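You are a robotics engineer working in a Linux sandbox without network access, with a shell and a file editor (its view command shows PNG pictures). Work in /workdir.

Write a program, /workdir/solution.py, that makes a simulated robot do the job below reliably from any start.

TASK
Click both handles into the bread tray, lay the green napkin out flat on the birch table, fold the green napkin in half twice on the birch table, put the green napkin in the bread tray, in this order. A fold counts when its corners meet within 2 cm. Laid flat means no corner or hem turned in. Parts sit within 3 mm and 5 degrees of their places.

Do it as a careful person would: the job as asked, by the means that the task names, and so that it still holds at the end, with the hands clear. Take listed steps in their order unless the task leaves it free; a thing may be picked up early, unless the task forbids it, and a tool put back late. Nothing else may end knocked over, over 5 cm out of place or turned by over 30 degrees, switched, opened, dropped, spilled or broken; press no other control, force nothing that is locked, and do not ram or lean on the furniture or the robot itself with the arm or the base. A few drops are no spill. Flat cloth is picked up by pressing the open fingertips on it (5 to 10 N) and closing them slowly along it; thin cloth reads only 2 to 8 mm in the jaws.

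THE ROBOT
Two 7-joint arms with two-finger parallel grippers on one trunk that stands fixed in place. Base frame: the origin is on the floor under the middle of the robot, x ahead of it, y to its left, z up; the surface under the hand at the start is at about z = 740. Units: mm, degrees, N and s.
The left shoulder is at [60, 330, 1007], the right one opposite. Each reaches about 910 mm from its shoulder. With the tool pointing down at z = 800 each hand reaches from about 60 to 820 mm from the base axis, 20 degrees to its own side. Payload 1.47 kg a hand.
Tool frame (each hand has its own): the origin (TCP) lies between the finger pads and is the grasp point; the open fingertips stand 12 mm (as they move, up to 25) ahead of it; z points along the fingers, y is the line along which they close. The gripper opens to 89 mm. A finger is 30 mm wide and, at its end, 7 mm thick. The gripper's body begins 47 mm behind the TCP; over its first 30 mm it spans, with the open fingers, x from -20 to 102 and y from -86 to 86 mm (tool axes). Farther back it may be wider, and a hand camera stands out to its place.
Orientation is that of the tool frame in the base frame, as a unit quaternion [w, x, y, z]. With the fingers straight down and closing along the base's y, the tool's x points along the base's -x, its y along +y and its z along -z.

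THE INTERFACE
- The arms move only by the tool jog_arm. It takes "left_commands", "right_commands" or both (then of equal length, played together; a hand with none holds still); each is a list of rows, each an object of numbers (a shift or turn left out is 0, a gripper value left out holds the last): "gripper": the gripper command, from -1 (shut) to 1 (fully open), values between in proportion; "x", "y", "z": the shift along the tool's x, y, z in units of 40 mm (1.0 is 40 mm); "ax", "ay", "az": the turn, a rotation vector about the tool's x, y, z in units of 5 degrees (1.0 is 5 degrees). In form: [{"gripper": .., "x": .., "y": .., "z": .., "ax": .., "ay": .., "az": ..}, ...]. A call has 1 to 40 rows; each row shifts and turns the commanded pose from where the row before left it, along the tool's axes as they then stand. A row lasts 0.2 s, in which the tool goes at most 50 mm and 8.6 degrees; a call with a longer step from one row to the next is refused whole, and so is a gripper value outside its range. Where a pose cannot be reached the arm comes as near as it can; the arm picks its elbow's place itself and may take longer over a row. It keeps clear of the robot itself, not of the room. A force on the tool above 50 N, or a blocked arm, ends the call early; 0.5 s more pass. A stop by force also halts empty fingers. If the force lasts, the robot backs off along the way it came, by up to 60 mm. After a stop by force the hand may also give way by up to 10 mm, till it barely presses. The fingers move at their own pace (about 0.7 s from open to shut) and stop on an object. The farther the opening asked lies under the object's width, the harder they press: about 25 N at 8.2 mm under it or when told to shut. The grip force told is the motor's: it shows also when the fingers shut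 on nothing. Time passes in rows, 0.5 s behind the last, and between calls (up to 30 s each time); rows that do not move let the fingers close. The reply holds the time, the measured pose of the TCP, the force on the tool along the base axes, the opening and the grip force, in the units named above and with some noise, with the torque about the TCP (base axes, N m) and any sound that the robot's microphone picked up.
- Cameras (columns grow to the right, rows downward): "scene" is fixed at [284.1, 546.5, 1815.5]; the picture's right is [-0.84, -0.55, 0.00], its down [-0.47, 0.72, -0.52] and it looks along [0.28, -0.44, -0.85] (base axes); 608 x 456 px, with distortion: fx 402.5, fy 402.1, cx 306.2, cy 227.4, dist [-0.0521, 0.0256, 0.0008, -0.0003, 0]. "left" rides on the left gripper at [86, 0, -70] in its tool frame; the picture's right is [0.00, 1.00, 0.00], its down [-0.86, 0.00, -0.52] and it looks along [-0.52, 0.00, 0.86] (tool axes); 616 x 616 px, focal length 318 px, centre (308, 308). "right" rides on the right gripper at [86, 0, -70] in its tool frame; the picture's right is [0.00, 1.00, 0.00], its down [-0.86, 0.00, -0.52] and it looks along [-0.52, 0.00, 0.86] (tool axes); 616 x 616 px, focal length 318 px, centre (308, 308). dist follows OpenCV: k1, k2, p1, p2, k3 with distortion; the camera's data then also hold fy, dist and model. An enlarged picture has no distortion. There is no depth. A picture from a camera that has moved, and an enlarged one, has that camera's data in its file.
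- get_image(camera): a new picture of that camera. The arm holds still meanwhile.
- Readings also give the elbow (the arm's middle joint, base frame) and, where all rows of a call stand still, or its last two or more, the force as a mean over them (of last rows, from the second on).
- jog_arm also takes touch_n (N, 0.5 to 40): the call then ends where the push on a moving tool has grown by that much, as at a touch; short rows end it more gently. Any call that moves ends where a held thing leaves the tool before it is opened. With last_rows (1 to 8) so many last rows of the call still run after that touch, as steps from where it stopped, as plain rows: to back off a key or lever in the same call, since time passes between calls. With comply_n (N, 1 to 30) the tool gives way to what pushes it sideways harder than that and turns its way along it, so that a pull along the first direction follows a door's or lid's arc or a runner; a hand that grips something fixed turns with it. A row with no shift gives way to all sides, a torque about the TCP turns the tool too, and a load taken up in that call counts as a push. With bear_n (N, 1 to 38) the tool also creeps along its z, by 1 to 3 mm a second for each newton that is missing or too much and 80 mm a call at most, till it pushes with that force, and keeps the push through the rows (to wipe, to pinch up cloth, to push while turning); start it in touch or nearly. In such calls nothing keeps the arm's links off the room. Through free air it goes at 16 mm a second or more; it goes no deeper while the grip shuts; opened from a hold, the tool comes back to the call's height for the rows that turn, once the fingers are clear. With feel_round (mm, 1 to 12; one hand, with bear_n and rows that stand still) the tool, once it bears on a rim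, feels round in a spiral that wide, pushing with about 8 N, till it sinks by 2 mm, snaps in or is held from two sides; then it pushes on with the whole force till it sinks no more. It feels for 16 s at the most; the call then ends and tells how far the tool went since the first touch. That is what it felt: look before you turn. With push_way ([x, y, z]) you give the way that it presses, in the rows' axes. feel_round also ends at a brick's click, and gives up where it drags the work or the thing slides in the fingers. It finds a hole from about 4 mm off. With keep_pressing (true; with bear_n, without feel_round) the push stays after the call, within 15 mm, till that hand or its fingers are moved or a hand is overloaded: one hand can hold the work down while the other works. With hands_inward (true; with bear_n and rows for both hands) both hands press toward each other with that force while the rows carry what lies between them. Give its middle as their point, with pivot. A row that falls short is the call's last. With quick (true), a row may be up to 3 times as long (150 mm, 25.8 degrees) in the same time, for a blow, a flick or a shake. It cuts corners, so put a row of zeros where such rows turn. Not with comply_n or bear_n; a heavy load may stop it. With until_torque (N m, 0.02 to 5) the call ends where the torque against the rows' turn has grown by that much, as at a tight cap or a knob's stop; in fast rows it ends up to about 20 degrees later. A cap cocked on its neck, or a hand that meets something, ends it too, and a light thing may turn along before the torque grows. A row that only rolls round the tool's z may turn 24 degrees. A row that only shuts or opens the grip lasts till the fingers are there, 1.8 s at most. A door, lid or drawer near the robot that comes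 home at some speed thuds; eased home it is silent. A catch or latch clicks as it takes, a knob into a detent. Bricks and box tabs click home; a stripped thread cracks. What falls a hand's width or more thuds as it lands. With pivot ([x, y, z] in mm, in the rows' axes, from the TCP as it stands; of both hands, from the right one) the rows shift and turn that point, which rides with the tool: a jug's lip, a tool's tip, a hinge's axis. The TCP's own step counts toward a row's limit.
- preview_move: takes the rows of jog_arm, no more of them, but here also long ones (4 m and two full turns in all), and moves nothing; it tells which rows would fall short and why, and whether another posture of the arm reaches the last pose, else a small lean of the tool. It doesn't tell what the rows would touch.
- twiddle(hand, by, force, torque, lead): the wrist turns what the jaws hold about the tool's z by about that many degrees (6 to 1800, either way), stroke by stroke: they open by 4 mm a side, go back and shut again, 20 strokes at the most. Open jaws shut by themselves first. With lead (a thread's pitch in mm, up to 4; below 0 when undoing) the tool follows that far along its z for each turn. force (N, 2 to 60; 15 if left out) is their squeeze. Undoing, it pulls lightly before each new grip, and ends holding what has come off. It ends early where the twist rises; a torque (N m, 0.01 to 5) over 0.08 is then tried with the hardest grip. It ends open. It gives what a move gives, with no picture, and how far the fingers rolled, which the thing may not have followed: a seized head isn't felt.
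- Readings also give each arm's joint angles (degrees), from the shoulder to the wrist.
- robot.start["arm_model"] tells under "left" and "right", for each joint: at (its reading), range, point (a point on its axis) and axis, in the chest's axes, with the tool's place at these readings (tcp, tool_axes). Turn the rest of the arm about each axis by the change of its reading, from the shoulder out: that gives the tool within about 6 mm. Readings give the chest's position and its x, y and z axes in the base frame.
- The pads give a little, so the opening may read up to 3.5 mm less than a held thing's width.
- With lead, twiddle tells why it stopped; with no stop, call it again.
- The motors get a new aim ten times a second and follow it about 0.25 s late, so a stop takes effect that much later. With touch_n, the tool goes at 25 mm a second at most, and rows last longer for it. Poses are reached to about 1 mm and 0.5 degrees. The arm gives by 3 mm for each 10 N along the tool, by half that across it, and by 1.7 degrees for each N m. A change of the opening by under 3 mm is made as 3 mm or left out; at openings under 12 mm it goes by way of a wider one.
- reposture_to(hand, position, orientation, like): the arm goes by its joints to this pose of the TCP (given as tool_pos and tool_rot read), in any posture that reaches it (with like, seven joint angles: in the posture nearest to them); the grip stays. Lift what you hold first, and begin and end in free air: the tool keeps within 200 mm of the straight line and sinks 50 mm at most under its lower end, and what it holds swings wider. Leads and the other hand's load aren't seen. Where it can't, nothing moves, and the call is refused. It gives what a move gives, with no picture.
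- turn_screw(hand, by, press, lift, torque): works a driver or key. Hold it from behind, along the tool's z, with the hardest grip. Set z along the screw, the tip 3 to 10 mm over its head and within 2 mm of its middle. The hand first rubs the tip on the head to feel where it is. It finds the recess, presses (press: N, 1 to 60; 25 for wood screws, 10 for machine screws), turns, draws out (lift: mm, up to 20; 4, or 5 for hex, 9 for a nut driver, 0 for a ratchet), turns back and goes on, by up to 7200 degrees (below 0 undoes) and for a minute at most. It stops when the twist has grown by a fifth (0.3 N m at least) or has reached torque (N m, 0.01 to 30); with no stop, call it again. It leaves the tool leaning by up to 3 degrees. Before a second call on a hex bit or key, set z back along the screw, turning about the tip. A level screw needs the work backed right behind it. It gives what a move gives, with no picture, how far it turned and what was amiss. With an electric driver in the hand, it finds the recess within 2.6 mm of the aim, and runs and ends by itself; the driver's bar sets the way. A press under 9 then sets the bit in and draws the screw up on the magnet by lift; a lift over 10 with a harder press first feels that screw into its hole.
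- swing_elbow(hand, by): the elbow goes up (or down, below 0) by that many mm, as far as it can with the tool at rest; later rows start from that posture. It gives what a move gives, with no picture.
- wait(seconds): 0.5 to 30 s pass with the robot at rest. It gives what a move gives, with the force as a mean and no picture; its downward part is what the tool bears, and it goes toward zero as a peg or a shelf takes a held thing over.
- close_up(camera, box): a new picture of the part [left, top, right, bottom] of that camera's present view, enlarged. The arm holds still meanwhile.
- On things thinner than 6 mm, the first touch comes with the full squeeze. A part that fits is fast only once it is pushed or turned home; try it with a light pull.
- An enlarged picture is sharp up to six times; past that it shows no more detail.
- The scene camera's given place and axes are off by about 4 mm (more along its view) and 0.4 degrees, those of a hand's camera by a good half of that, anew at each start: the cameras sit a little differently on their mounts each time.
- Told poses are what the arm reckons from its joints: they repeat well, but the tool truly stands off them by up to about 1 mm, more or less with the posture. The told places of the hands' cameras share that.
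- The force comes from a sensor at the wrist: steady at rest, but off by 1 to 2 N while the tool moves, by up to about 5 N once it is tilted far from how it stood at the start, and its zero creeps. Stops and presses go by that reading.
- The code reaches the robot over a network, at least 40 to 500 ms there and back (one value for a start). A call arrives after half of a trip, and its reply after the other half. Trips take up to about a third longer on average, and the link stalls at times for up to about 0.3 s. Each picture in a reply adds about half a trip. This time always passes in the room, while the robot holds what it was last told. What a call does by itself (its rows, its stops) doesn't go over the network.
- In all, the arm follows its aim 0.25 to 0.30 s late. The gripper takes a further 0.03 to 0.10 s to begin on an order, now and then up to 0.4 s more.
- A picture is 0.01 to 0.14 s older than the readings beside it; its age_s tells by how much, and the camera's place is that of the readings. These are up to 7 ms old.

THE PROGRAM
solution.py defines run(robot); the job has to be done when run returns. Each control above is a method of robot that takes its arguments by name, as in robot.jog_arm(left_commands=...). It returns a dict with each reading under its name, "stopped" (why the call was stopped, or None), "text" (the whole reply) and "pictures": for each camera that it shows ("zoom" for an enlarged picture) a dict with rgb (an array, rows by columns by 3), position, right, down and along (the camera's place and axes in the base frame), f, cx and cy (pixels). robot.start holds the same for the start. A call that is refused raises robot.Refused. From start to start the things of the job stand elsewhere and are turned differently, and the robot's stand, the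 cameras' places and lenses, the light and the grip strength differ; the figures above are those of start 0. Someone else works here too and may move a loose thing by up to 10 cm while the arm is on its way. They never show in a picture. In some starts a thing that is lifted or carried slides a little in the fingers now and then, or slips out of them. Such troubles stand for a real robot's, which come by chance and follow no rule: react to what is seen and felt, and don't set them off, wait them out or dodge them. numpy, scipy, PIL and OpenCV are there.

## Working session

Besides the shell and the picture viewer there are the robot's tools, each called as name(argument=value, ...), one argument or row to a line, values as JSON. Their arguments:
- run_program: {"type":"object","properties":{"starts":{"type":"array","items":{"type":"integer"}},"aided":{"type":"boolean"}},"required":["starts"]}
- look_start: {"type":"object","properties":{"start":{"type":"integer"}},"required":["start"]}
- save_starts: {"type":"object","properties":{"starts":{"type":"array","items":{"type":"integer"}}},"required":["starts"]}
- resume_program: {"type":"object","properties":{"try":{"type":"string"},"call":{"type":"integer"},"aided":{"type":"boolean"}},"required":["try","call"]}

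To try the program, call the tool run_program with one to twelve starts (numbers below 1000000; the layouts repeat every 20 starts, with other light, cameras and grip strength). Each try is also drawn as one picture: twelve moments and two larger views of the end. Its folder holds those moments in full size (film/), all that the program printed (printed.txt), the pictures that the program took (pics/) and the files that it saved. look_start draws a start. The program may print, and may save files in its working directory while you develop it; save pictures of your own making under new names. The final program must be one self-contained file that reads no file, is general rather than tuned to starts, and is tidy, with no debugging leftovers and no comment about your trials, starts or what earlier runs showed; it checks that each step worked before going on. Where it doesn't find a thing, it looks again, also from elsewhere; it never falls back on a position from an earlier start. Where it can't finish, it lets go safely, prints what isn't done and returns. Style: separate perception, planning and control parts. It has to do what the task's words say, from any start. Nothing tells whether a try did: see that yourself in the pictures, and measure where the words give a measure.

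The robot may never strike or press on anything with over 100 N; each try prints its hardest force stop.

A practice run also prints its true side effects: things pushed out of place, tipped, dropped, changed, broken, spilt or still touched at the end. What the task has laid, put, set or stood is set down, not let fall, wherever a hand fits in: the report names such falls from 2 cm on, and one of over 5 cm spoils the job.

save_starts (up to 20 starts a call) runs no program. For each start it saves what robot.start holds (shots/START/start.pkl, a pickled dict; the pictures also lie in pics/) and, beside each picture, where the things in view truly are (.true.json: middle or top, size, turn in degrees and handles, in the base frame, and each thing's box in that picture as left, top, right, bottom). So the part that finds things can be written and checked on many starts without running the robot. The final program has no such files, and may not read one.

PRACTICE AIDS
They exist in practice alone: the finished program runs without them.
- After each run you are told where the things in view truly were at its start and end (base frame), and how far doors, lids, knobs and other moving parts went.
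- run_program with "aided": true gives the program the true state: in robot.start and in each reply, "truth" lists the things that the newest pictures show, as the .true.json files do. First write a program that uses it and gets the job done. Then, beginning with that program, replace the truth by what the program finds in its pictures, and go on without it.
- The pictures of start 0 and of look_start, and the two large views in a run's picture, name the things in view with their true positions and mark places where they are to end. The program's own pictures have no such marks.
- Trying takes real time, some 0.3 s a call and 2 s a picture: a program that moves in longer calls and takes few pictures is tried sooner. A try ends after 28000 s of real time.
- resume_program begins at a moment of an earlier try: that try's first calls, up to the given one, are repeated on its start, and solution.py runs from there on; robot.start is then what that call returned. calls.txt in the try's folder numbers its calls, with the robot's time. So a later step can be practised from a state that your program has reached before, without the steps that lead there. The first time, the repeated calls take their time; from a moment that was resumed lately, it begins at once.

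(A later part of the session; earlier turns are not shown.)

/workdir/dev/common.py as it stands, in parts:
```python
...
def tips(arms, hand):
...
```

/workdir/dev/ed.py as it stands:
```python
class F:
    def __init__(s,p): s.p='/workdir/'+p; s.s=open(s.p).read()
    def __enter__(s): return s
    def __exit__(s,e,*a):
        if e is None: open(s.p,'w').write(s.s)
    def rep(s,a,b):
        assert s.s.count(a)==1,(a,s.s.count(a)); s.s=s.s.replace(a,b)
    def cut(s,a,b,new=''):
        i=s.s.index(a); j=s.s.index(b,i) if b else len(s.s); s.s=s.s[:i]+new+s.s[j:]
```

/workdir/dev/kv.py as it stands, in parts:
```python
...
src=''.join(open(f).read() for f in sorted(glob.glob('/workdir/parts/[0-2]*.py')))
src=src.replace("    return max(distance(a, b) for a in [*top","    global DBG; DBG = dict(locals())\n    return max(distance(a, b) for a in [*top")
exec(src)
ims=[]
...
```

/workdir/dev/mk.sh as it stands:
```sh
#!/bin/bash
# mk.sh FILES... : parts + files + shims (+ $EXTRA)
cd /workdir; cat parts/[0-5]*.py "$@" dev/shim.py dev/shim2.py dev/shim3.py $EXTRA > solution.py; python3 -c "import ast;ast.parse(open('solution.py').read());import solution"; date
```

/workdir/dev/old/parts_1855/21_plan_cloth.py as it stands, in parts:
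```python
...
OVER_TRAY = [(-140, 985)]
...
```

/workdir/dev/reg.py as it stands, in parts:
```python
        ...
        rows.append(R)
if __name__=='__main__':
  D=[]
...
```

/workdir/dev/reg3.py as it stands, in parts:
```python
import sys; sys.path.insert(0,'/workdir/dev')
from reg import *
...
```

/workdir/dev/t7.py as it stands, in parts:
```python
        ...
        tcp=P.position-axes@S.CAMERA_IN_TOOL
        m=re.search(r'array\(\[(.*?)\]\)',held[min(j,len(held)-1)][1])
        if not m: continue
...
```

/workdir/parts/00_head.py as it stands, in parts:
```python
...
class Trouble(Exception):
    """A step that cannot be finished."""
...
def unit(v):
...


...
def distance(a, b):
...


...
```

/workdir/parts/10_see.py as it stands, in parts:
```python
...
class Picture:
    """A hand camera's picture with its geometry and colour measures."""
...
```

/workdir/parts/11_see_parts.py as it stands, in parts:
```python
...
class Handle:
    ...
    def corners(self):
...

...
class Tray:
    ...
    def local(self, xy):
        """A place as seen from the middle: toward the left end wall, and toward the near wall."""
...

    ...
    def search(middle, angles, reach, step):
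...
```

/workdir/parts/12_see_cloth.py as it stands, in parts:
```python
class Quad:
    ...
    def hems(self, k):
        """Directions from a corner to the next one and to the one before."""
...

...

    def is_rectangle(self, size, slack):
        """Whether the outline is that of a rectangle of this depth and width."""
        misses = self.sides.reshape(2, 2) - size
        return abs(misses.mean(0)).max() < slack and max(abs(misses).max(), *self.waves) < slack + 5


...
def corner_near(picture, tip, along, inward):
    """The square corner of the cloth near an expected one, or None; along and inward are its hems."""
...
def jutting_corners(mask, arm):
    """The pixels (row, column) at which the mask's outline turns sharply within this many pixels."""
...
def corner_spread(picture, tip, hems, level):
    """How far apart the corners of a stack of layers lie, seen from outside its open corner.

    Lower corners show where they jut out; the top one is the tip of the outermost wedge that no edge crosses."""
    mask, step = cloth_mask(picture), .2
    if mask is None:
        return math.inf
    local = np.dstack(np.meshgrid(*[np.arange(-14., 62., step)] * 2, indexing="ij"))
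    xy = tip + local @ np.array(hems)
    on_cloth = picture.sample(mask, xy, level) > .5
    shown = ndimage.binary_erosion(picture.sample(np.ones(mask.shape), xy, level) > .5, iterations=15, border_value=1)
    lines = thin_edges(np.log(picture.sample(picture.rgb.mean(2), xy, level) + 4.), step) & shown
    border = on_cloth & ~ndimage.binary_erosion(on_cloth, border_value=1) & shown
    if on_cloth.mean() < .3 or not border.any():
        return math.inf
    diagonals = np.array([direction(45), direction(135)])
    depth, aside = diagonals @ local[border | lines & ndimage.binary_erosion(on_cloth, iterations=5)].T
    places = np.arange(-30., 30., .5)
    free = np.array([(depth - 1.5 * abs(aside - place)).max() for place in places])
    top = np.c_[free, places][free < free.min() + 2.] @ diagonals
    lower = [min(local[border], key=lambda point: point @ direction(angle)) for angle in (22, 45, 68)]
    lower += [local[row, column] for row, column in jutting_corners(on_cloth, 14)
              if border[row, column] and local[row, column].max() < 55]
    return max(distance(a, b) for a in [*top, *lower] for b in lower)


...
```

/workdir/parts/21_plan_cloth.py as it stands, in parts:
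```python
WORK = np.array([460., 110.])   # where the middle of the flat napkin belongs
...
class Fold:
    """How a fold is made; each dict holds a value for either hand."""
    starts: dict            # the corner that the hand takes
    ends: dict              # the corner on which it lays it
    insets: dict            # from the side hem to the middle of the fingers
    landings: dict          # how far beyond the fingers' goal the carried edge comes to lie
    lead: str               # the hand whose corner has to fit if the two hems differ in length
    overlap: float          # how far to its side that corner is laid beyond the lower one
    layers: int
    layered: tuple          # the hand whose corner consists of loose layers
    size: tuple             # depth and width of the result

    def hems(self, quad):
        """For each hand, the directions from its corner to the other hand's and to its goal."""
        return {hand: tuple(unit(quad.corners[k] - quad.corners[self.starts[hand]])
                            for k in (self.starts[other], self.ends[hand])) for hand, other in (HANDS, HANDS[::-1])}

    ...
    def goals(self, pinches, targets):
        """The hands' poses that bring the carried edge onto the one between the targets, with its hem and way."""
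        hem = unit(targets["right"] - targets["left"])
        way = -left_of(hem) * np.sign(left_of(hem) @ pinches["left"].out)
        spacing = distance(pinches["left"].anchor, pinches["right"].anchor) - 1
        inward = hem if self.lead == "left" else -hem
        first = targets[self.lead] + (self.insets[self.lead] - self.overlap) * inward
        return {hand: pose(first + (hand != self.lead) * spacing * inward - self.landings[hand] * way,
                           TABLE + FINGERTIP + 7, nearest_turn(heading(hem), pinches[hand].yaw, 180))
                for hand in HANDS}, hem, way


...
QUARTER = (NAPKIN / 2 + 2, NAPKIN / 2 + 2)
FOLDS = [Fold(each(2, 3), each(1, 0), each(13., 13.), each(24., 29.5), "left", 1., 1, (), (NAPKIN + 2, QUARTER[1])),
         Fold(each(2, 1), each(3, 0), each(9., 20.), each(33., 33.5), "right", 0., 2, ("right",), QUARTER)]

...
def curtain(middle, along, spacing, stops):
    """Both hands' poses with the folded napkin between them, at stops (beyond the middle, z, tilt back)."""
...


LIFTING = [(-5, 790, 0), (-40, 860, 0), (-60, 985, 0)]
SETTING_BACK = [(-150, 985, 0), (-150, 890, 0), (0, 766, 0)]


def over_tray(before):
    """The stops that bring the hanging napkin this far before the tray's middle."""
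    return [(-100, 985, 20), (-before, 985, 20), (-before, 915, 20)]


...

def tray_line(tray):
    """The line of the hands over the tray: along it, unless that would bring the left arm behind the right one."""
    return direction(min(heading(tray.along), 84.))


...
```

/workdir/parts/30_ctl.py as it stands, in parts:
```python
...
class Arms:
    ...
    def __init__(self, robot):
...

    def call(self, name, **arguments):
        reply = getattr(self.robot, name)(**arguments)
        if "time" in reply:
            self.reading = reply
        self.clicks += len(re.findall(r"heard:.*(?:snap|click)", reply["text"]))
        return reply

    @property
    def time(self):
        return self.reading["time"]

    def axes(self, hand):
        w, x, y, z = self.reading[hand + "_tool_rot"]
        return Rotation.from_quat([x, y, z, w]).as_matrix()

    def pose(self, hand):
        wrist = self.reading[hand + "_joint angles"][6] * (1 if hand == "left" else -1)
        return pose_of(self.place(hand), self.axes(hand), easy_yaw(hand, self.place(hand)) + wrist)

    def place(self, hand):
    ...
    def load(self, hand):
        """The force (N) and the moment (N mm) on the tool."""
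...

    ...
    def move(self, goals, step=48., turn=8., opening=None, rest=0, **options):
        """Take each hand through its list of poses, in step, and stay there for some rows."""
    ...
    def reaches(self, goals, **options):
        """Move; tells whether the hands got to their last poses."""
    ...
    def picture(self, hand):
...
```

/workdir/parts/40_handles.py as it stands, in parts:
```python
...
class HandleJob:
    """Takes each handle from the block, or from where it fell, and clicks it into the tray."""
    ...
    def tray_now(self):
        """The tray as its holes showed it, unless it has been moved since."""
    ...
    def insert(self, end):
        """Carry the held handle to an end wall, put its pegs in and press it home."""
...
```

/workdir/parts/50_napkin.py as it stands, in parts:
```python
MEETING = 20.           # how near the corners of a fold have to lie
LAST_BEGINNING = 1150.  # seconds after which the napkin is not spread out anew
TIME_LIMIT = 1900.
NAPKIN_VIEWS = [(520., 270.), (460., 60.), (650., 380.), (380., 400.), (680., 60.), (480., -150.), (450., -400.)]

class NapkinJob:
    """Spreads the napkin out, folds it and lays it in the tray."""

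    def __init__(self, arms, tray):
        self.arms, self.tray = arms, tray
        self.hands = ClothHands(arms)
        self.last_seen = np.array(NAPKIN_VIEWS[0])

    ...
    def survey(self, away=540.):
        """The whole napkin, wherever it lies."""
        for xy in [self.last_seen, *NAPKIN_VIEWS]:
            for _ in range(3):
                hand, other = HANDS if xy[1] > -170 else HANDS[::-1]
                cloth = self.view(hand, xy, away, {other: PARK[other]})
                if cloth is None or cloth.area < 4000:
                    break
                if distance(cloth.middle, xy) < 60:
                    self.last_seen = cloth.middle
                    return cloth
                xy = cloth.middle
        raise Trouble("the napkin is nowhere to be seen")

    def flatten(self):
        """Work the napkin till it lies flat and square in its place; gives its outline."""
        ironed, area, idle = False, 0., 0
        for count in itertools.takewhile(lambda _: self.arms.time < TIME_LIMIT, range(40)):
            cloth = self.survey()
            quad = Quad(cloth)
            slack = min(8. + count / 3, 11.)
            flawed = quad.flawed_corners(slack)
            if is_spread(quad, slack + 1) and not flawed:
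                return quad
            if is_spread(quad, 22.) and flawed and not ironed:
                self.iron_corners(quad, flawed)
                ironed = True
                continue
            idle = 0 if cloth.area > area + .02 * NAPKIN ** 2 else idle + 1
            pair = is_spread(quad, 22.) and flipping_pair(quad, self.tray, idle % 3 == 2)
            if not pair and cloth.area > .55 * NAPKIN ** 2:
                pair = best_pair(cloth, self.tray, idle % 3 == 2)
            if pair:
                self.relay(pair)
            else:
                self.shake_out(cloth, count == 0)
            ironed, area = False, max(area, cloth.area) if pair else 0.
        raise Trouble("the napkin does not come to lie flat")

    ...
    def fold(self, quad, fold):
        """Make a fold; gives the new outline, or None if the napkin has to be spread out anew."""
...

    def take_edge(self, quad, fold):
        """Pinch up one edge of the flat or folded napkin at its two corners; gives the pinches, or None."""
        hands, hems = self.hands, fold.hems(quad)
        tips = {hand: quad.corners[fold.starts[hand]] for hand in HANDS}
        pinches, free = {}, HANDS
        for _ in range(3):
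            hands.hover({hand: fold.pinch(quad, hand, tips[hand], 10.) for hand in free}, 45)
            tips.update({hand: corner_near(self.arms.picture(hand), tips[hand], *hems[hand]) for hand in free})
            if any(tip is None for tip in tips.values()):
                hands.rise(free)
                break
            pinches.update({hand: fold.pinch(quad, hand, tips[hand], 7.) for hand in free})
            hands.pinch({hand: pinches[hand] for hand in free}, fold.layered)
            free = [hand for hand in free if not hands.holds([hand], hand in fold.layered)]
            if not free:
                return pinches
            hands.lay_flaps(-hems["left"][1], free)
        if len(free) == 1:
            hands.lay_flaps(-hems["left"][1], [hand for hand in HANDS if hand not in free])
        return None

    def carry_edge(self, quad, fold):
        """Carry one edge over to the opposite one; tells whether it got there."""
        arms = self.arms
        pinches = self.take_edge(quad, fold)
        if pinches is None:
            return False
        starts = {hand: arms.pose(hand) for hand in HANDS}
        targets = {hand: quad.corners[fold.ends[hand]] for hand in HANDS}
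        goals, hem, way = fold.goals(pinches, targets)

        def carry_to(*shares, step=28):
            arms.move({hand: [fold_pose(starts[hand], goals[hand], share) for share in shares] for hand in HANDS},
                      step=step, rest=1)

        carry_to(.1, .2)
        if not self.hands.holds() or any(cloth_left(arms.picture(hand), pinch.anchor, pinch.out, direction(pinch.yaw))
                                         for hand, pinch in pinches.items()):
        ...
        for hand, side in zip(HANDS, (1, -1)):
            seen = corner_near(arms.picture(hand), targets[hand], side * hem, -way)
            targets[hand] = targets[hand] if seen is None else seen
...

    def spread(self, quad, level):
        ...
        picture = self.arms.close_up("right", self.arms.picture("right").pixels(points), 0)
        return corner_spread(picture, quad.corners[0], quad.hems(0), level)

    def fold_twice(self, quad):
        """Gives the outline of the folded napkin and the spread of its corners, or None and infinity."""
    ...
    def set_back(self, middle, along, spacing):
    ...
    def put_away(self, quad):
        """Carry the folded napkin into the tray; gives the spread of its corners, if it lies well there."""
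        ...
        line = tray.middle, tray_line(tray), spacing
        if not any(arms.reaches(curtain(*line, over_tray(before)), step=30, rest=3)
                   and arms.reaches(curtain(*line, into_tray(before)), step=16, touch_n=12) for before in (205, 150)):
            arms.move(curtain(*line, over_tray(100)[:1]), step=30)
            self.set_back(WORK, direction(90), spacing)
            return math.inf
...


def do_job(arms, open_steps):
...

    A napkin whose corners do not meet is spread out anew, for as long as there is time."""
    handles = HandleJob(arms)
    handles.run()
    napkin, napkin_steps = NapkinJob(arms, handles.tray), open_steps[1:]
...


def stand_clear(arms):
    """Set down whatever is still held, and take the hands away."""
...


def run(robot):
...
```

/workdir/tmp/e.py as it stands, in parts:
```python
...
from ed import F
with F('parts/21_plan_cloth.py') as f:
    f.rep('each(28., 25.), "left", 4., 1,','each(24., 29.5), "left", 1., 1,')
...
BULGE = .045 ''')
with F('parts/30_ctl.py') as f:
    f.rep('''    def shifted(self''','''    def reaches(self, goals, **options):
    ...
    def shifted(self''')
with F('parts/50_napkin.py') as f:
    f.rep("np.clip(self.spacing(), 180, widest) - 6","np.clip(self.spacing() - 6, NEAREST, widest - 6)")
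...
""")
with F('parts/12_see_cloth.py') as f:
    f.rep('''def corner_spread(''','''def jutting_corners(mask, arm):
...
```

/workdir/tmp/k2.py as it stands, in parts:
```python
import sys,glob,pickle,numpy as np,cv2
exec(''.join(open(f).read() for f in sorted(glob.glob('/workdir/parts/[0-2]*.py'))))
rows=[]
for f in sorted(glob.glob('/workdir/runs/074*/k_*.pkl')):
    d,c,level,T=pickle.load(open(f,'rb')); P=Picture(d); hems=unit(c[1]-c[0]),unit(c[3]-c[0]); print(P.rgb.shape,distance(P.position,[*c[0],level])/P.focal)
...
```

View /workdir/tmp/m.png

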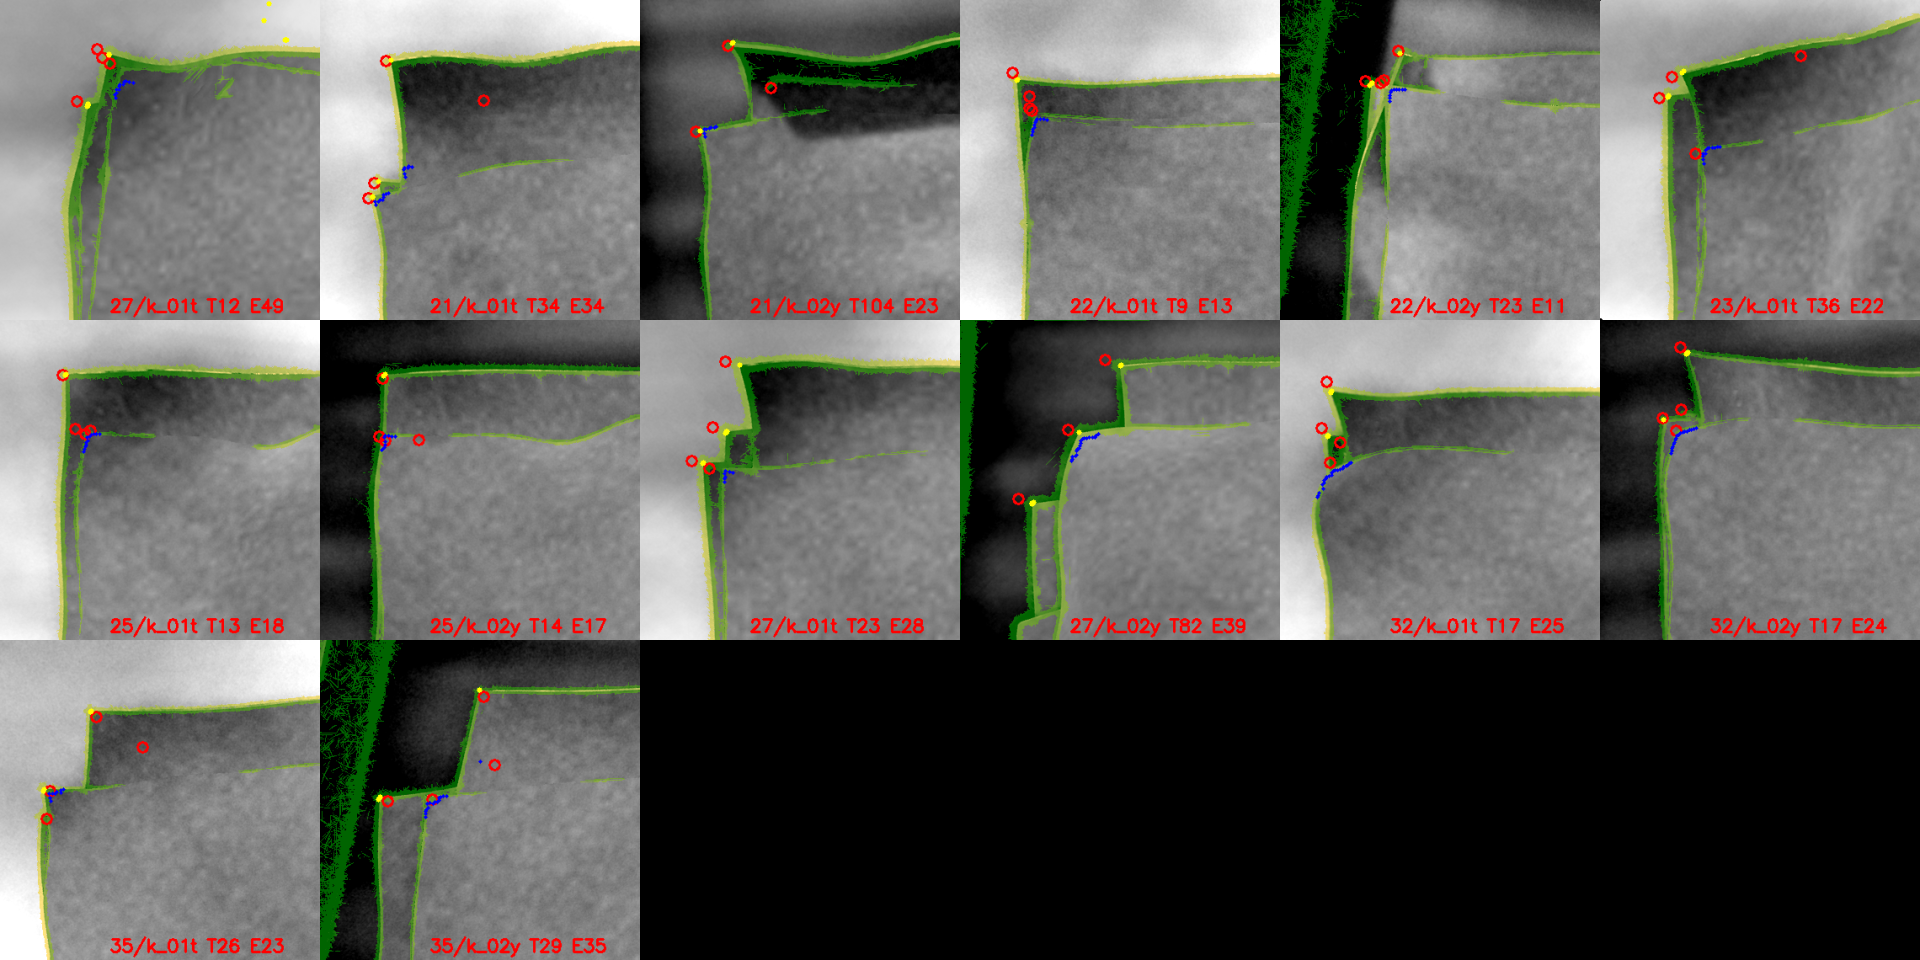

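```bash
cd /workdir && for d in runs/078_* runs/080_*; do awk -v n=${d#runs/} '/^q /{q=$0} /^! E/{print n, $2, q}' $d/log.txt; done | sed -E 's/_start/\//; s/q +t=[0-9]+ \[\[.*\]\] sides//; s/  +/ /g; s/\.//g' | awk '{split($2,a,"[E/T]"); if (a[2]<27) print}' | sort -t T -k2 -n
```

```text
080/22 E14/T10 [184 181 184 181] gaps [ 1 -0 1 0] waves [1 0 2 1] cr [44 28 22 45] bulge 20
078/27 E15/T13 [180 178 177 179] gaps [9 1 2 1] waves [1 1 0 2] cr [ 52 19 21 149] bulge 26
080/25 E19/T14 [187 180 176 178] gaps [2 2 5 6] waves [1 2 2 1] cr [64 22 26 97] bulge 25
078/28 E8/T15 [179 178 176 178] gaps [4 2 2 4] waves [1 1 0 2] cr [118 21 24 34] bulge 25
078/33 E8/T15 [185 183 180 177] gaps [4 1 1 1] waves [2 0 1 2] cr [84 26 25 30] bulge 27
080/25 E18/T15 [182 170 180 181] gaps [4 2 7 5] waves [3 2 1 1] cr [65 30 22 90] bulge 22
078/37 E21/T16 [186 174 178 181] gaps [2 4 3 9] waves [1 1 1 0] cr [61 24 21 29] bulge 21
078/23 E23/T17 [185 180 178 183] gaps [7 1 1 6] waves [2 1 0 2] cr [42 19 19 81] bulge 20
078/25 E8/T17 [181 178 175 178] gaps [ 2 2 -0 1] waves [1 0 1 2] cr [138 21 26 118] bulge 25
080/32 E24/T17 [185 178 179 176] gaps [2 1 1 2] waves [2 1 0 0] cr [51 22 23 68] bulge 24
080/32 E25/T17 [180 174 178 181] gaps [ 8 2 12 2] waves [1 3 7 2] cr [71 22 25 64] bulge 20
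078/23 E21/T18 [186 180 178 184] gaps [8 1 1 5] waves [2 1 1 2] cr [39 20 19 86] bulge 20
078/37 E25/T19 [182 178 177 179] gaps [2 0 0 5] waves [1 0 2 1] cr [45 25 23 27] bulge 25
078/25 E20/T20 [182 178 180 181] gaps [13 1 3 2] waves [3 1 1 2] cr [109 23 25 76] bulge 26
078/37 E25/T20 [183 178 179 180] gaps [2 0 1 6] waves [1 0 2 1] cr [49 26 23 39] bulge 25
078/34 E23/T21 [180 175 173 184] gaps [15 -0 5 1] waves [3 0 1 1] cr [ 59 25 25 129] bulge 26
078/36 E19/T21 [183 174 179 184] gaps [13 5 4 11] waves [3 2 2 2] cr [62 24 24 43] bulge 25
078/25 E19/T22 [180 178 181 181] gaps [12 1 3 3] waves [3 1 1 2] cr [110 24 25 64] bulge 25
078/31 E24/T22 [188 180 181 183] gaps [5 1 1 1] waves [2 0 1 1] cr [ 48 23 23 130] bulge 27
078/31 E25/T22 [188 180 181 183] gaps [5 1 1 1] waves [2 1 0 1] cr [ 46 23 25 123] bulge 27
080/22 E12/T23 [180 173 188 192] gaps [ 9 -0 6 10] waves [4 2 3 1] cr [123 26 22 30] bulge 24
078/36 E20/T27 [184 181 172 180] gaps [12 4 4 -0] waves [1 1 1 2] cr [73 40 21 83] bulge 23
078/36 E20/T27 [186 177 182 185] gaps [10 1 4 12] waves [2 2 2 3] cr [62 19 21 59] bulge 22
078/36 E21/T27 [184 181 173 179] gaps [12 4 5 -1] waves [1 2 1 2] cr [62 43 22 92] bulge 23
080/35 E23/T27 [186 177 174 181] gaps [12 1 2 3] waves [1 1 2 2] cr [56 19 21 25] bulge 21
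078/28 E5/T30 [194 178 181 184] gaps [10 11 7 6] waves [2 3 1 1] cr [29 24 25 63] bulge 26
078/33 E16/T30 [188 177 177 185] gaps [14 5 3 2] waves [1 1 3 1] cr [78 22 23 18] bulge 21
078/36 E24/T33 [182 175 178 183] gaps [10 11 13 5] waves [2 4 3 3] cr [49 24 27 71] bulge 26
078/30 E20/T36 [183 176 188 194] gaps [7 3 1 7] waves [4 1 4 1] cr [62 43 22 95] bulge 25
078/30 E22/T37 [183 176 187 191] gaps [5 3 0 8] waves [5 1 4 1] cr [66 62 22 86] bulge 25
080/23 E22/T37 [188 179 172 174] gaps [10 2 1 -1] waves [1 1 0 4] cr [ 43 20 19 109] bulge 22
078/32 E14/T39 [182 172 176 189] gaps [10 4 1 5] waves [2 1 4 9] cr [145 27 24 67] bulge 27
078/30 E21/T41 [180 177 186 191] gaps [14 2 10 7] waves [1 4 2 2] cr [ 55 19 21 150] bulge 22
078/25 E18/T67 [184 180 183 178] gaps [11 14 3 6] waves [4 5 1 1] cr [107 24 25 33] bulge 24
080/21 E24/T104 [179 176 183 193] gaps [11 5 6 18] waves [1 4 2 5] cr [ 76 22 25 126] bulge 27
```

```bash
cd /workdir && cat > dev/kv2.py <<'EOF'
import sys,glob,pickle,re,numpy as np,cv2
from multiprocessing import Pool
src=''.join(open(f).read() for f in sorted(glob.glob('/workdir/parts/[0-2]*.py')))
src=src.replace("    return max(distance(a, b) for a in [*top","    global DBG; DBG = dict(locals())\n    return max(distance(a, b) for a in [*top")
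src=src.replace("if border[row, column] and local","if border[row, column] and ndimage.binary_dilation(lines, iterations=4)[row, column] and local")
exec(src)
jobs=[]
for d in sorted(glob.glob('/workdir/runs/078_*')+glob.glob('/workdir/runs/080_*')):
    qs=[];q=None
    for l in open(d+'/log.txt'):
        if l.startswith('q '): q=l
        if l.startswith('! E'): qs.append(q)
    fs=sorted(glob.glob(d+'/k_*.pkl')); assert len(fs)==len(qs); jobs+=list(zip(fs,qs))
def one(j):
    f,q=j; d,c,level,T=pickle.load(open(f,'rb')); P=Picture(d); a,b=unit(c[1]-c[0]),unit(c[3]-c[0])
    corner_spread(P,c[0],(a,b),level); D=DBG; out=[]
    for m in (2,1,.4):
        top=np.c_[D['free'],D['places']][D['free']<D['free'].min()+m]@D['diagonals']; out.append(max(distance(x,y) for x in [*top,*D['lower']] for y in D['lower']))
    g=lambda n:np.array(re.search(n+r' \[(.*?)\]',q)[1].split(),float)
    s=g('sides'); return max(distance(x,np.array(y)) for x in T for y in T),*out,g('gaps')[0],abs(s[1]-s[3]),abs(s[0]-s[2]),f.split('runs/')[1].replace('_start','/')[:-4]
if __name__=='__main__':
    R=sorted(Pool(6).map(one,jobs))
    for r in R:
        if r[3]<29: print('T%.0f E %.0f %.0f %.0f gap %d skew %d %d %s'%r)
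EOF
time python3 dev/kv2.py
```

```text
T10 E 13 12 11 gap 1 skew 0 0 080/22/k_01t
T13 E 13 13 13 gap 9 skew 1 3 078/27/k_01t
T14 E 19 17 16 gap 2 skew 2 11 080/25/k_01t
T15 E 18 16 15 gap 4 skew 11 2 080/25/k_02y
T15 E 8 7 7 gap 4 skew 6 5 078/33/k_01t
T15 E 8 6 5 gap 4 skew 0 3 078/28/k_04t
T16 E 22 20 19 gap 2 skew 7 8 078/37/k_03y
T17 E 17 17 17 gap 2 skew 0 6 078/25/k_01t
T17 E 23 20 19 gap 7 skew 3 7 078/23/k_01t
T17 E 24 22 20 gap 8 skew 7 2 080/32/k_02y
T17 E 25 22 21 gap 2 skew 2 6 080/32/k_01t
T18 E 22 20 19 gap 8 skew 4 8 078/23/k_02t
T19 E 26 24 23 gap 2 skew 1 5 078/37/k_01t
T20 E 25 24 23 gap 2 skew 2 4 078/37/k_02t
T20 E 20 20 20 gap 13 skew 3 2 078/25/k_03t
T21 E 19 19 18 gap 13 skew 10 4 078/36/k_06y
T21 E 23 23 23 gap 15 skew 9 7 078/34/k_01t
T22 E 19 19 19 gap 12 skew 3 1 078/25/k_04t
T22 E 25 23 22 gap 5 skew 3 7 078/31/k_01t
T22 E 24 23 22 gap 5 skew 3 7 078/31/k_02t
T23 E 28 27 26 gap 10 skew 3 11 080/27/k_01t
T23 E 12 10 10 gap 9 skew 19 8 080/22/k_02y
T24 E 29 29 28 gap 15 skew 8 7 078/34/k_02t
T25 E 27 26 26 gap 11 skew 12 16 078/21/k_01t
T27 E 20 19 18 gap 12 skew 1 12 078/36/k_01t
T27 E 21 19 19 gap 12 skew 2 11 078/36/k_02t
T27 E 23 23 22 gap 12 skew 4 12 080/35/k_01t
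T27 E 29 28 28 gap 10 skew 8 6 078/36/k_04t
T27 E 20 18 18 gap 10 skew 8 4 078/36/k_05t
T28 E 29 26 26 gap 11 skew 15 13 078/21/k_02t
T30 E 22 22 22 gap 10 skew 6 13 078/28/k_03y
T33 E 24 23 22 gap 10 skew 8 4 078/36/k_03y
T36 E 21 19 18 gap 7 skew 18 5 078/30/k_04t
T37 E 22 21 20 gap 10 skew 5 16 080/23/k_01t
T37 E 22 22 22 gap 5 skew 15 4 078/30/k_03t
T41 E 21 19 19 gap 14 skew 14 6 078/30/k_05y
T67 E 19 17 17 gap 11 skew 2 1 078/25/k_05y
T104 E 23 22 22 gap 11 skew 17 4 080/21/k_02y
real	0m6.796s
user	0m12.859s
sys	0m0.376s
```

```bash
cd /workdir && cp -r parts dev/old/parts_2215 && cat > /tmp/ed1.py <<'EOF'
import sys; sys.path.insert(0,'/workdir/dev')
from ed import F
with F('parts/12_see_cloth.py') as f:
    f.rep("free < free.min() + 2.]","free < free.min() + .5]")
    f.rep("""    lower += [local[row, column] for row, column in jutting_corners(on_cloth, 14)
              if border[row, column] and local[row, column].max() < 55]
""","""    sharp = border & ndimage.binary_dilation(lines, iterations=4) & (local.max(2) < 55)
    lower += [local[row, column] for row, column in jutting_corners(on_cloth, 14) if sharp[row, column]]
""")
    f.rep("""    def is_rectangle(self, size, slack):""",'''    def stagger(self):
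        """How far apart the outline of a stack of layers shows their corners to be, at the least.

        Layers that stick out on different sides leave a notch; one that lies askew makes opposite sides unequal."""
        return max(2.1 * self.gaps[0], 1.5 * abs(self.sides[1] - self.sides[3]))

    def is_rectangle(self, size, slack):''')
with F('parts/21_plan_cloth.py') as f:
    f.rep("""    overlap: float          # how far to its side that corner is laid beyond the lower one
""","""    trust: float            # the weight of a close look at a corner, which may curl, against the whole outline
""")
    f.rep("""pinches["right"].anchor) - 1
""","""pinches["right"].anchor)
""")
    f.rep("(self.insets[self.lead] - self.overlap) * inward","self.insets[self.lead] * inward")
    f.rep('"left", 1., 1, ()','"left", .6, 1, ()')
    f.rep('"right", 0., 2, ("right",)','"right", 1., 2, ("right",)')
    f.cut("def over_tray(before):","def tray_line(tray):",'''def ways_into(tray):
    """Pairs of stops, up to the tray and into it.

    The first way leads low over the near rim, which wipes the slack out of the layers; the second asks less reach."""
    before = min(205., tray.middle[0] - 185.)
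    return [([OVER_TRAY, (-before, 985, 20), (-before, 915, 20)],
             [(-before, 890, 20), (-135, 815, 8), (-100, 799, 0), (0, 784, 0), (76, 776, 0)]),
            ([OVER_TRAY, (-140, 915, 20)],
             [(-140, 902, 20), (-70, 880, 8), (0, 842, 0), (45, 802, 0), (68, 776, 0)])]


''')
    f.rep("SETTING_BACK = [","OVER_TRAY = (-100, 985, 20)\nSETTING_BACK = [")
with F('parts/50_napkin.py') as f:
    f.cut("LAST_BEGINNING = ","NAPKIN_VIEWS","TIME_ALLOWED = 5300.    # seconds, by the clock on the wall\n")
    f.rep("""    def __init__(self, arms, tray):
        self.arms, self.tray = arms, tray
""","""    def __init__(self, arms, tray, deadline):
        self.arms, self.tray, self.deadline = arms, tray, deadline
""")
    f.rep('''wherever it lies."""
''','''wherever it lies."""
        if time.time() > self.deadline:
            raise Trouble("the time is up")
''')
    f.rep("itertools.takewhile(lambda _: self.arms.time < TIME_LIMIT, range(40))","range(40)")
    f.rep("""    def take_edge(self, quad, fold):""",'''    def corner_seen(self, hand, fold, expected, hems):
        """The place of a corner after a close look at it, or None if it is not there."""
        seen = corner_near(self.arms.picture(hand), expected, *hems)
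        return None if seen is None else expected + fold.trust * (seen - expected)

    def take_edge(self, quad, fold):''')
    f.rep("corner_near(self.arms.picture(hand), tips[hand], *hems[hand])","self.corner_seen(hand, fold, tips[hand], hems[hand])")
    f.rep("corner_near(arms.picture(hand), targets[hand], side * hem, -way)","self.corner_seen(hand, fold, targets[hand], (side * hem, -way))")
    f.rep("return corner_spread(picture, quad.corners[0], quad.hems(0), level)","return max(corner_spread(picture, quad.corners[0], quad.hems(0), level), quad.stagger())")
    f.cut("        if not any(arms.reaches(curtain(*line, over_tray","            self.set_back(WORK","""        if not any(arms.reaches(curtain(*line, up_to), step=30, rest=3)
                   and arms.reaches(curtain(*line, into), step=16, touch_n=12) for up_to, into in ways_into(tray)):
            arms.move(curtain(*line, [OVER_TRAY]), step=30)
""")
    f.cut("    handles = HandleJob(arms)\n","def stand_clear",'''    deadline = time.time() + TIME_ALLOWED
    handles = HandleJob(arms)
    handles.run()
    napkin, napkin_steps = NapkinJob(arms, handles.tray, deadline), open_steps[1:]
    while True:
        begun = time.time()
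        open_steps[:] = napkin_steps
        quad = napkin.flatten()
        open_steps.pop(0)
        quad, spread = napkin.fold_twice(quad)
        last_round = deadline - time.time() < time.time() - begun
        if quad and (spread <= MEETING or last_round):
            napkin.tray = handles.tray_now()
            spread_in_tray = napkin.put_away(quad)
            spread = max(spread, spread_in_tray)
            if spread_in_tray < math.inf:
                open_steps.pop()
        if spread <= MEETING:
            return
        if last_round and spread < math.inf:
            raise Trouble(f"the napkin's corners lie about {spread:.0f} mm apart")


''')
with F('parts/30_ctl.py') as f:
    f.rep("""    @property
    def time(self):
        return self.reading["time"]

""","")
EOF
python3 /tmp/ed1.py; cat parts/00_head.py; grep -n "\.time\b" parts/*.py
```

```text
"""Fit two handles to a bread tray, then flatten, fold and put away a napkin.

The file has five parts: geometry, perception (pictures to measurements),
planning (measurements to poses), control (poses to motion) and the job.
Lengths are in mm, angles in degrees, all in the robot's base frame.
"""
import itertools
import math
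import re
from dataclasses import dataclass

import cv2
import numpy as np
from scipy import ndimage
from scipy.optimize import least_squares
from scipy.spatial.transform import Rotation

HANDS = ("left", "right")
SHOULDER = {"left": np.array([60., 330., 1007.]), "right": np.array([60., -330., 1007.])}
CAMERA_IN_TOOL = np.array([86., 0., -70.])
FULL_OPENING = 88.9
FINGERTIP = 24.5        # how far the nearly shut fingertips stand ahead of the TCP
TABLE = 740.

NAPKIN = 350.           # side of the napkin
TRAY_SIZE = (272., 256.)
TRAY_FLOOR, RIM = 748., 772.
SOCKET_OFFSET = 128.5   # from the tray's middle to the holes of an end wall
PEG_SPACING = 80.
COLLAR, PEG_TIP = 41., 59.      # below the axis of a handle's bar
BLOCK_TOP = 766.


class Trouble(Exception):
    """A step that cannot be finished."""


# ---------------------------------------------------------------- geometry
# A pose is [x, y, z, yaw, lean_x, lean_y]. The yaw is not wrapped, so that it
# tells where the wrist is in its range; at 180 the hand camera is on the far
# side. The lean is the fingers' tilt from straight down, as a vector.

def unit(v):
    v = np.asarray(v, float)
    return v / max(np.linalg.norm(v), 1e-9)


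def heading(v):
    return math.degrees(math.atan2(v[1], v[0]))


def direction(degrees):
    return np.array([math.cos(math.radians(degrees)), math.sin(math.radians(degrees))])


def left_of(v):
    return np.array([-v[1], v[0]])


def nearest_turn(angle, target, period=360.):
    return angle + period * round((target - angle) / period)


def angle_between(a, b):
    return math.degrees(math.acos(np.clip(unit(a) @ unit(b), -1., 1.)))


def distance(a, b):
    return float(np.linalg.norm(np.asarray(a, float) - b))


def pose(xy, z, yaw, lean=(0., 0.)):
    return np.array([xy[0], xy[1], z, yaw, lean[0], lean[1]], float)


def lean_matrix(lean):
    return Rotation.from_rotvec([lean[1], -lean[0], 0.], degrees=True).as_matrix()


def tool_axes(p):
    turn = Rotation.from_euler("z", p[3], degrees=True).as_matrix()
    return lean_matrix(p[4:6]) @ turn @ np.diag([-1., 1., -1.])


def pose_of(place, axes, near_yaw):
    """The pose with these tool axes, its yaw as near as can be to a given one."""
    lean = unit(axes[:2, 2]) * angle_between(axes[:, 2], [0, 0, -1])
    yaw = heading(-(lean_matrix(lean).T @ axes)[:, 0])
    return pose(place, place[2], nearest_turn(yaw, near_yaw), lean)


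def fit_line(points):
    """Middle, direction (first point to last) and largest miss of a line fit."""
    middle = points.mean(0)
    along = np.linalg.svd(points - middle, full_matrices=False)[2][0]
    if along @ (points[-1] - points[0]) < 0:
        along = -along
    return middle, along, float(np.abs((points - middle) @ left_of(along)).max())


def crossing(p, u, q, v):
    """Where the line through p along u meets the line through q along v."""
    across = u @ left_of(v)
    return p + u * ((q - p) @ left_of(v)) / across if abs(across) > 1e-3 else (p + q) / 2


parts/50_napkin.py:26:        if time.time() > self.deadline:
parts/50_napkin.py:309:    deadline = time.time() + TIME_ALLOWED
parts/50_napkin.py:314:        begun = time.time()
parts/50_napkin.py:319:        last_round = deadline - time.time() < time.time() - begun
```

```bash
cd /workdir && sed -i 's/^import re$/import re\nimport time/' parts/00_head.py && python3 - <<'EOF'
import glob,re
fs=sorted(glob.glob('/workdir/parts/[0-5]*.py'))
for f in fs:
    s=open(f).read(); print(f.split('/')[-1], repr(s[:50]), repr(s[-12:]))
EOF
bash dev/mk.sh; timeout 300 python3 dev/mock2.py | tail -14; cat parts/[0-5]*.py > tmp/tidy.py; python3 -m pyflakes tmp/tidy.py 2>&1 | head; python3 - <<'EOF'
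import ast,re
s=open('/workdir/tmp/tidy.py').read(); t=ast.parse(s)
names=[n.name for n in ast.walk(t) if isinstance(n,(ast.FunctionDef,ast.ClassDef))]+[x.id for n in t.body if isinstance(n,ast.Assign) for tg in n.targets for x in ast.walk(tg) if isinstance(x,ast.Name)]
names+=[n.attr for n in ast.walk(t) if isinstance(n,ast.Attribute) and isinstance(n.ctx,ast.Store)]
print('unused',sorted({n for n in names if len(re.findall(r'\b'+n+r'\b',s))<2 and not n.startswith('__')}))
print('long',[i+1 for i,l in enumerate(s.split('\n')) if len(l)>120], 'blank3',s.count('\n\n\n\n'), len(s.split('\n')))
import builtins,symtable
top=symtable.symtable(s,'x','exec'); defined={x.get_name() for x in top.get_symbols() if x.is_assigned() or x.is_imported()}|set(dir(builtins))
def walk(tb):
    for x in tb.get_symbols():
        if x.is_global() and x.is_referenced() and x.get_name() not in defined: print('undefined',x.get_name(),tb.get_name())
    for c in tb.get_children(): walk(c)
walk(top)
EOF
```

```text
00_head.py '"""Fit two handles to a bread tray, then flatten, ' ' + q) / 2\n\n\n'
10_see.py '# ------------------------------------------------' ' flaws)))\n\n\n'
11_see_parts.py 'def handle_spheres():\n    """The handle as spheres' '[0])[:2])\n\n\n'
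12_see_cloth.py 'class Quad:\n    """The four straight sides that fi' '(shifts))\n\n\n'
20_plan.py '# ------------------------------------------------' ')] + legs\n\n\n'
21_plan_cloth.py 'WORK = np.array([460., 110.])   # where the middle' 'in() > -5\n\n\n'
30_ctl.py '# ------------------------------------------------' '"zoom"]))\n\n\n'
31_ctl_cloth.py 'PRESS = 11.             # N on the fingertips in a' 'items()})\n\n\n'
39_job.py '# ------------------------------------------------' '020, 170)}\n\n'
40_handles.py 'TRAY_VIEWS = [(480., -410.), (430., -520.), (430.,' 'turn True\n\n\n'
50_napkin.py 'MEETING = 20.           # how near the corners of ' 'clear(arms)\n'
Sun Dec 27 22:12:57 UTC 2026
StopIteration
real 5 s; ! flat t=124 ! fold1 True t=160  ! fold2 True t=196  ! E19/TNone ! put 999 t=261  ! flat t=332 ! fold1 True t=368  ! fold2 True t=404  ! E12/TNone ! put 999 t=469 
! flat t=124
! fold1 True t=160 
! fold2 True t=196 
! E19/TNone
! put 999 t=261 
! flat t=332
! fold1 True t=368 
! fold2 True t=404 
! E12/TNone
! put 999 t=469 
Traceback (most recent call last):

python3.13: No module named pyflakes
unused []
long [1197] blank3 0 1895
```

```bash
cd /workdir && cat parts/10_see.py parts/20_plan.py; nproc; uptime
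```

```text
# -------------------------------------------------------------- perception

class Picture:
    """A hand camera's picture with its geometry and colour measures."""

    def __init__(self, data):
        self.rgb = np.asarray(data["rgb"])
        self.position = np.array(data["position"], float)
        self.axes = np.array([data["right"], data["down"], data["along"]], float)
        self.focal = data["f"]
        self.centre = np.array([data["cx"], data["cy"]]) - .5
        soft = cv2.GaussianBlur(self.rgb.astype(np.float32), (0, 0), 1.) + 4.
        self.brightness = soft.mean(2)
        self.green = np.log(soft[..., 1] / soft[..., 0])
        self.yellow = np.log(soft[..., 1] / soft[..., 2])
        self.wood = (self.yellow > .22) & (self.green < -.07) & (self.green > -.4)
        lit = self.wood & (self.brightness > 90)
        self.wood_green = float(np.median(self.green[lit])) if lit.sum() > 2000 else -.21

    def pixels(self, points):
        local = (np.asarray(points, float) - self.position) @ self.axes.T
        return self.centre + self.focal * local[..., :2] / np.maximum(local[..., 2:], 1e-3)

    def rays(self, pixels):
        flat = (np.asarray(pixels, float) - self.centre) / self.focal
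        return np.concatenate([flat, np.ones_like(flat[..., :1])], -1) @ self.axes

    def on_level(self, pixels, z):
        rays = self.rays(pixels)
        scale = (z - self.position[2]) / np.minimum(rays[..., 2:], -1e-3)
        return self.position[:2] + scale * rays[..., :2]

    def sample(self, image, xy, z):
        """The image's values at the places xy on the level z (0 outside it)."""
        xy = np.asarray(xy, float)
        uv = self.pixels(np.concatenate([xy, np.full_like(xy[..., :1], z)], -1))
        return ndimage.map_coordinates(image.astype(np.float32), [uv[..., 1], uv[..., 0]], order=1)


def cloth_mask(picture):
    """Pixels of the largest green patch, or None."""
    excess = picture.green - picture.wood_green
    sure = (excess > .29) & (picture.yellow > .1) & (picture.brightness > 25)
    sure = ndimage.binary_opening(sure, iterations=2)
    if sure.sum() < 150:
        return None
    excess -= max(np.median(excess[sure]) - .42, 0.)        # on a ground that is redder than the table
    likely = (excess > .14) & (excess + picture.yellow > .31) & (picture.brightness > 18)
    likely &= ndimage.distance_transform_edt(~sure) < picture.focal / 18
    likely = ndimage.binary_opening(ndimage.binary_closing(np.pad(likely, 3, "edge"), iterations=2))[3:-3, 3:-3]
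    labels, count = ndimage.label(likely)
    if not count:
        return None
    sizes = ndimage.sum(sure, labels, range(1, count + 1))
    return ndimage.binary_fill_holes(labels == 1 + np.argmax(sizes))


@dataclass
class Corner:
    """A point of the cloth's outline that juts out."""
    index: int              # place along the outline
    tip: np.ndarray
    ahead: np.ndarray       # directions of the two edges that leave the tip
    back: np.ndarray
    run_ahead: float        # how far these edges stay straight
    run_back: float
    angle: float
    blunt: float            # how far the outline stays short of the tip
    crease: float           # strength of the folds seen near the tip
    clean: float            # 0 to 1: how like a bare, single corner it looks

    @property
    def inward(self):
        return unit(self.ahead + self.back)


class Cloth:
    """The napkin's outline on the table, one point a millimetre, anticlockwise."""

    def __init__(self, picture, mask, level=TABLE + 1):
        self.picture, self.mask, self.level = picture, mask, level
        contours, _ = cv2.findContours(mask.astype(np.uint8), cv2.RETR_EXTERNAL, cv2.CHAIN_APPROX_NONE)
        pixels = max(contours, key=len)[:, 0].astype(float)
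        points = picture.on_level(ndimage.gaussian_filter1d(pixels, 1.2, axis=0, mode="wrap"), level)
        if cv2.contourArea(points.astype(np.float32), oriented=True) < 0:
            points = points[::-1]
        closed = np.vstack([points, points[:1]])
        run = np.r_[0, np.cumsum(np.linalg.norm(np.diff(closed, axis=0), axis=1))]
        steps = np.arange(0, run[-1], 1.)
        self.outline = np.column_stack([np.interp(steps, run, closed[:, k]) for k in (0, 1)])
        moments = cv2.moments(self.outline.astype(np.float32))
        self.area = moments["m00"]
        self.middle = np.array([moments["m10"], moments["m01"]]) / max(self.area, 1.)
        self.creases = self._crease_image()
        self.corners = self._find_corners()

    def span(self, first, last):
        step = 1 if last >= first else -1
        return self.outline[np.arange(first, last + step, step) % len(self.outline)]

    def depth(self, xy):
        """How far the place lies inside the outline (below 0: outside)."""
        return cv2.pointPolygonTest(self.outline.astype(np.float32), (float(xy[0]), float(xy[1])), True)

    def tip_width(self, corner, inward):
        """How wide the outermost 2 mm of the outline are at a corner."""
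        depths = (self.outline - corner) @ inward
        return float(np.ptp(self.outline[depths < depths.min() + 2] @ left_of(inward)))

    def crease_near(self, tip, ahead, back, reach):
        """The strength of the folds seen within reach of a corner."""
        a, b = np.meshgrid(np.arange(reach), np.arange(reach))
        patch = (tip + a[..., None] * ahead + b[..., None] * back)[np.hypot(a, b) < reach]
        return float(np.percentile(self.picture.sample(self.creases, patch, self.level), 98))

    def _crease_image(self):
        """Change of log brightness per mm inside the cloth."""
        pixel = distance(self.picture.position, np.r_[self.middle, self.level]) / self.picture.focal
        inner = ndimage.binary_erosion(self.mask, iterations=int(3 + 3.5 / pixel))
        slope = ndimage.gaussian_gradient_magnitude(np.log(self.picture.brightness), .8 / pixel)
        return slope / pixel * inner

    def _straight_run(self, index, step):
        for length in range(30, int(NAPKIN) + 20, 10):
            if fit_line(self.span(index + 4 * step, index + length * step))[2] > 2.5 + length / 80:
                return length - 10.
        return NAPKIN

    def _find_corners(self):
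        ahead = np.roll(self.outline, -14, 0) - self.outline
        back = np.roll(self.outline, 14, 0) - self.outline
        inner = np.degrees(np.arctan2(ahead[:, 0] * back[:, 1] - ahead[:, 1] * back[:, 0],
                                      (ahead * back).sum(1))) % 360
        inner = ndimage.gaussian_filter1d(inner, 1., mode="wrap")
        peaks = (inner == ndimage.minimum_filter1d(inner, 25, mode="wrap")) & (inner < 150)
        return [self._describe(int(i)) for i in np.flatnonzero(peaks)]

    def _describe(self, index):
        p, ahead, miss_ahead = fit_line(self.span(index + 4, index + 26))
        q, back, miss_back = fit_line(self.span(index - 4, index - 26))
        tip = crossing(p, ahead, q, back)
        blunt = float(np.linalg.norm(self.span(index - 8, index + 8) - tip, axis=1).min())
        if blunt > 4:
            tip = self.outline[index]
        angle = angle_between(ahead, back)
        crease = self.crease_near(tip, ahead, back, 45.)
        flaws = np.array([(angle - 90) / 16, max(blunt - 1.3, 0) / 1.5,
                          max(max(miss_ahead, miss_back) - .8, 0) / 1.5, min(max(crease - .02, 0) / .04, 1.4)])
        return Corner(index, tip, ahead, back, self._straight_run(index, 1), self._straight_run(index, -1),
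                      angle, blunt, crease, float(1 / (1 + flaws @ flaws)))


# ---------------------------------------------------------------- planning

REACH = 628.            # farthest that the wrist may be from the shoulder


def wrist_distance(hand, p):
    along = tool_axes(p)[:, 2]
    offset = p[:3] - 247. * along - SHOULDER[hand]
    height = offset @ along
    return math.hypot(height, np.linalg.norm(offset - height * along) - 76.)


def outward(hand, xy):
    return unit(np.asarray(xy[:2], float) - SHOULDER[hand][:2])


def easy_yaw(hand, xy):
    """The yaw in the middle of the wrist's range."""
    return 180. + heading(outward(hand, xy))


def backed_off(p, by):
    """The pose drawn back along its fingers."""
    return np.r_[p[:3] - by * tool_axes(p)[:, 2], p[3:]]


def leaned_to_reach(hand, p, ahead=0.):
    """The pose (of a point so far ahead of the TCP) tilted outward, just enough for the arm to get there."""
    p = p.copy()
    for _ in range(50):
        if wrist_distance(hand, backed_off(p, ahead)) <= REACH + 10:
            break
        p[4:6] += outward(hand, p)
    return p


def rows_needed(a, b, step, turn):
    swing = math.degrees(Rotation.from_matrix(tool_axes(a).T @ tool_axes(b)).magnitude())
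    return max(1, math.ceil(distance(a[:3], b[:3]) / step), math.ceil(max(distance(a[3:], b[3:]), swing) / turn))


def paths_in_step(routes, step, turn):
    """Each hand's poses row by row along its route, all of them passing their stops together."""
    paths = {hand: route[:1] for hand, route in routes.items()}
    for k in range(max(map(len, routes.values())) - 1):
        legs = {hand: (r[min(k, len(r) - 1)], r[min(k + 1, len(r) - 1)]) for hand, r in routes.items()}
        count = max(rows_needed(a, b, step, turn) for a, b in legs.values())
        for hand, (a, b) in legs.items():
            paths[hand] += [a + (b - a) * (i + 1) / count for i in range(count)]
    return paths


def remaining(paths, poses, step, turn):
    """What is left of the paths for hands that were stopped at these poses."""
    misses = sum(np.linalg.norm(np.array(path) - poses[hand], axis=1) for hand, path in paths.items())
    following = min(np.argmin(misses) + 1, len(misses) - 1)
    return paths_in_step({hand: [poses[hand], *path[following:]] for hand, path in paths.items()}, step, turn)


def viewing_pose(hand, xy, away, yaw=None, tilt=0.):
    """A pose from which the hand camera sees xy above its fingers, as steeply as it can."""
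    yaw = easy_yaw(hand, xy) if yaw is None else yaw
    side = -direction(yaw)
    while True:
        p = pose(xy, TABLE, yaw, side * (15. + tilt))
        ray = lean_matrix(side * tilt) @ [0., 0., -1.]
        p[:3] -= away * ray + tool_axes(p) @ CAMERA_IN_TOOL
        if wrist_distance(hand, p) < REACH - 8 or tilt > 45:
            return p
        tilt += 3.


def bar_grip(handle, near_yaw, depth=2.):
    """The pose that grips the middle of a handle's bar from its back."""
    options = [pose_of(handle.bar + depth * handle.axes[:, 2], handle.axes * [side, side, 1], near_yaw)
               for side in (1, -1)]
    return min(options, key=lambda p: abs(p[3] - near_yaw))


def seating_pose(tcp, axes, handle, middle, across, near_yaw):
    """The tool's pose at which the held handle stands on its collars over a pair of holes."""
    goal = seated_handle(middle, middle[2], heading(across))
    if goal.axes[:, 0] @ handle.axes[:, 0] < 0:
        goal.axes = goal.axes * [-1, -1, 1]
    turn = goal.axes @ handle.axes.T
    return pose_of(goal.bar + turn @ (tcp - handle.bar), turn @ axes, near_yaw)


def lying_grips(handle):
    """Places on a lying handle for the fingertips, each with the line along which they close."""
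    legs = [(handle.points([side * PEG_SPACING / 2, 0, 24]), handle.axes[:2, 0]) for side in (1, -1)]
    return [(handle.bar, handle.axes[:2, 2])] + legs


2
 22:13:03 up 22:02,  0 users,  load average: 0.44, 0.29, 0.10
```

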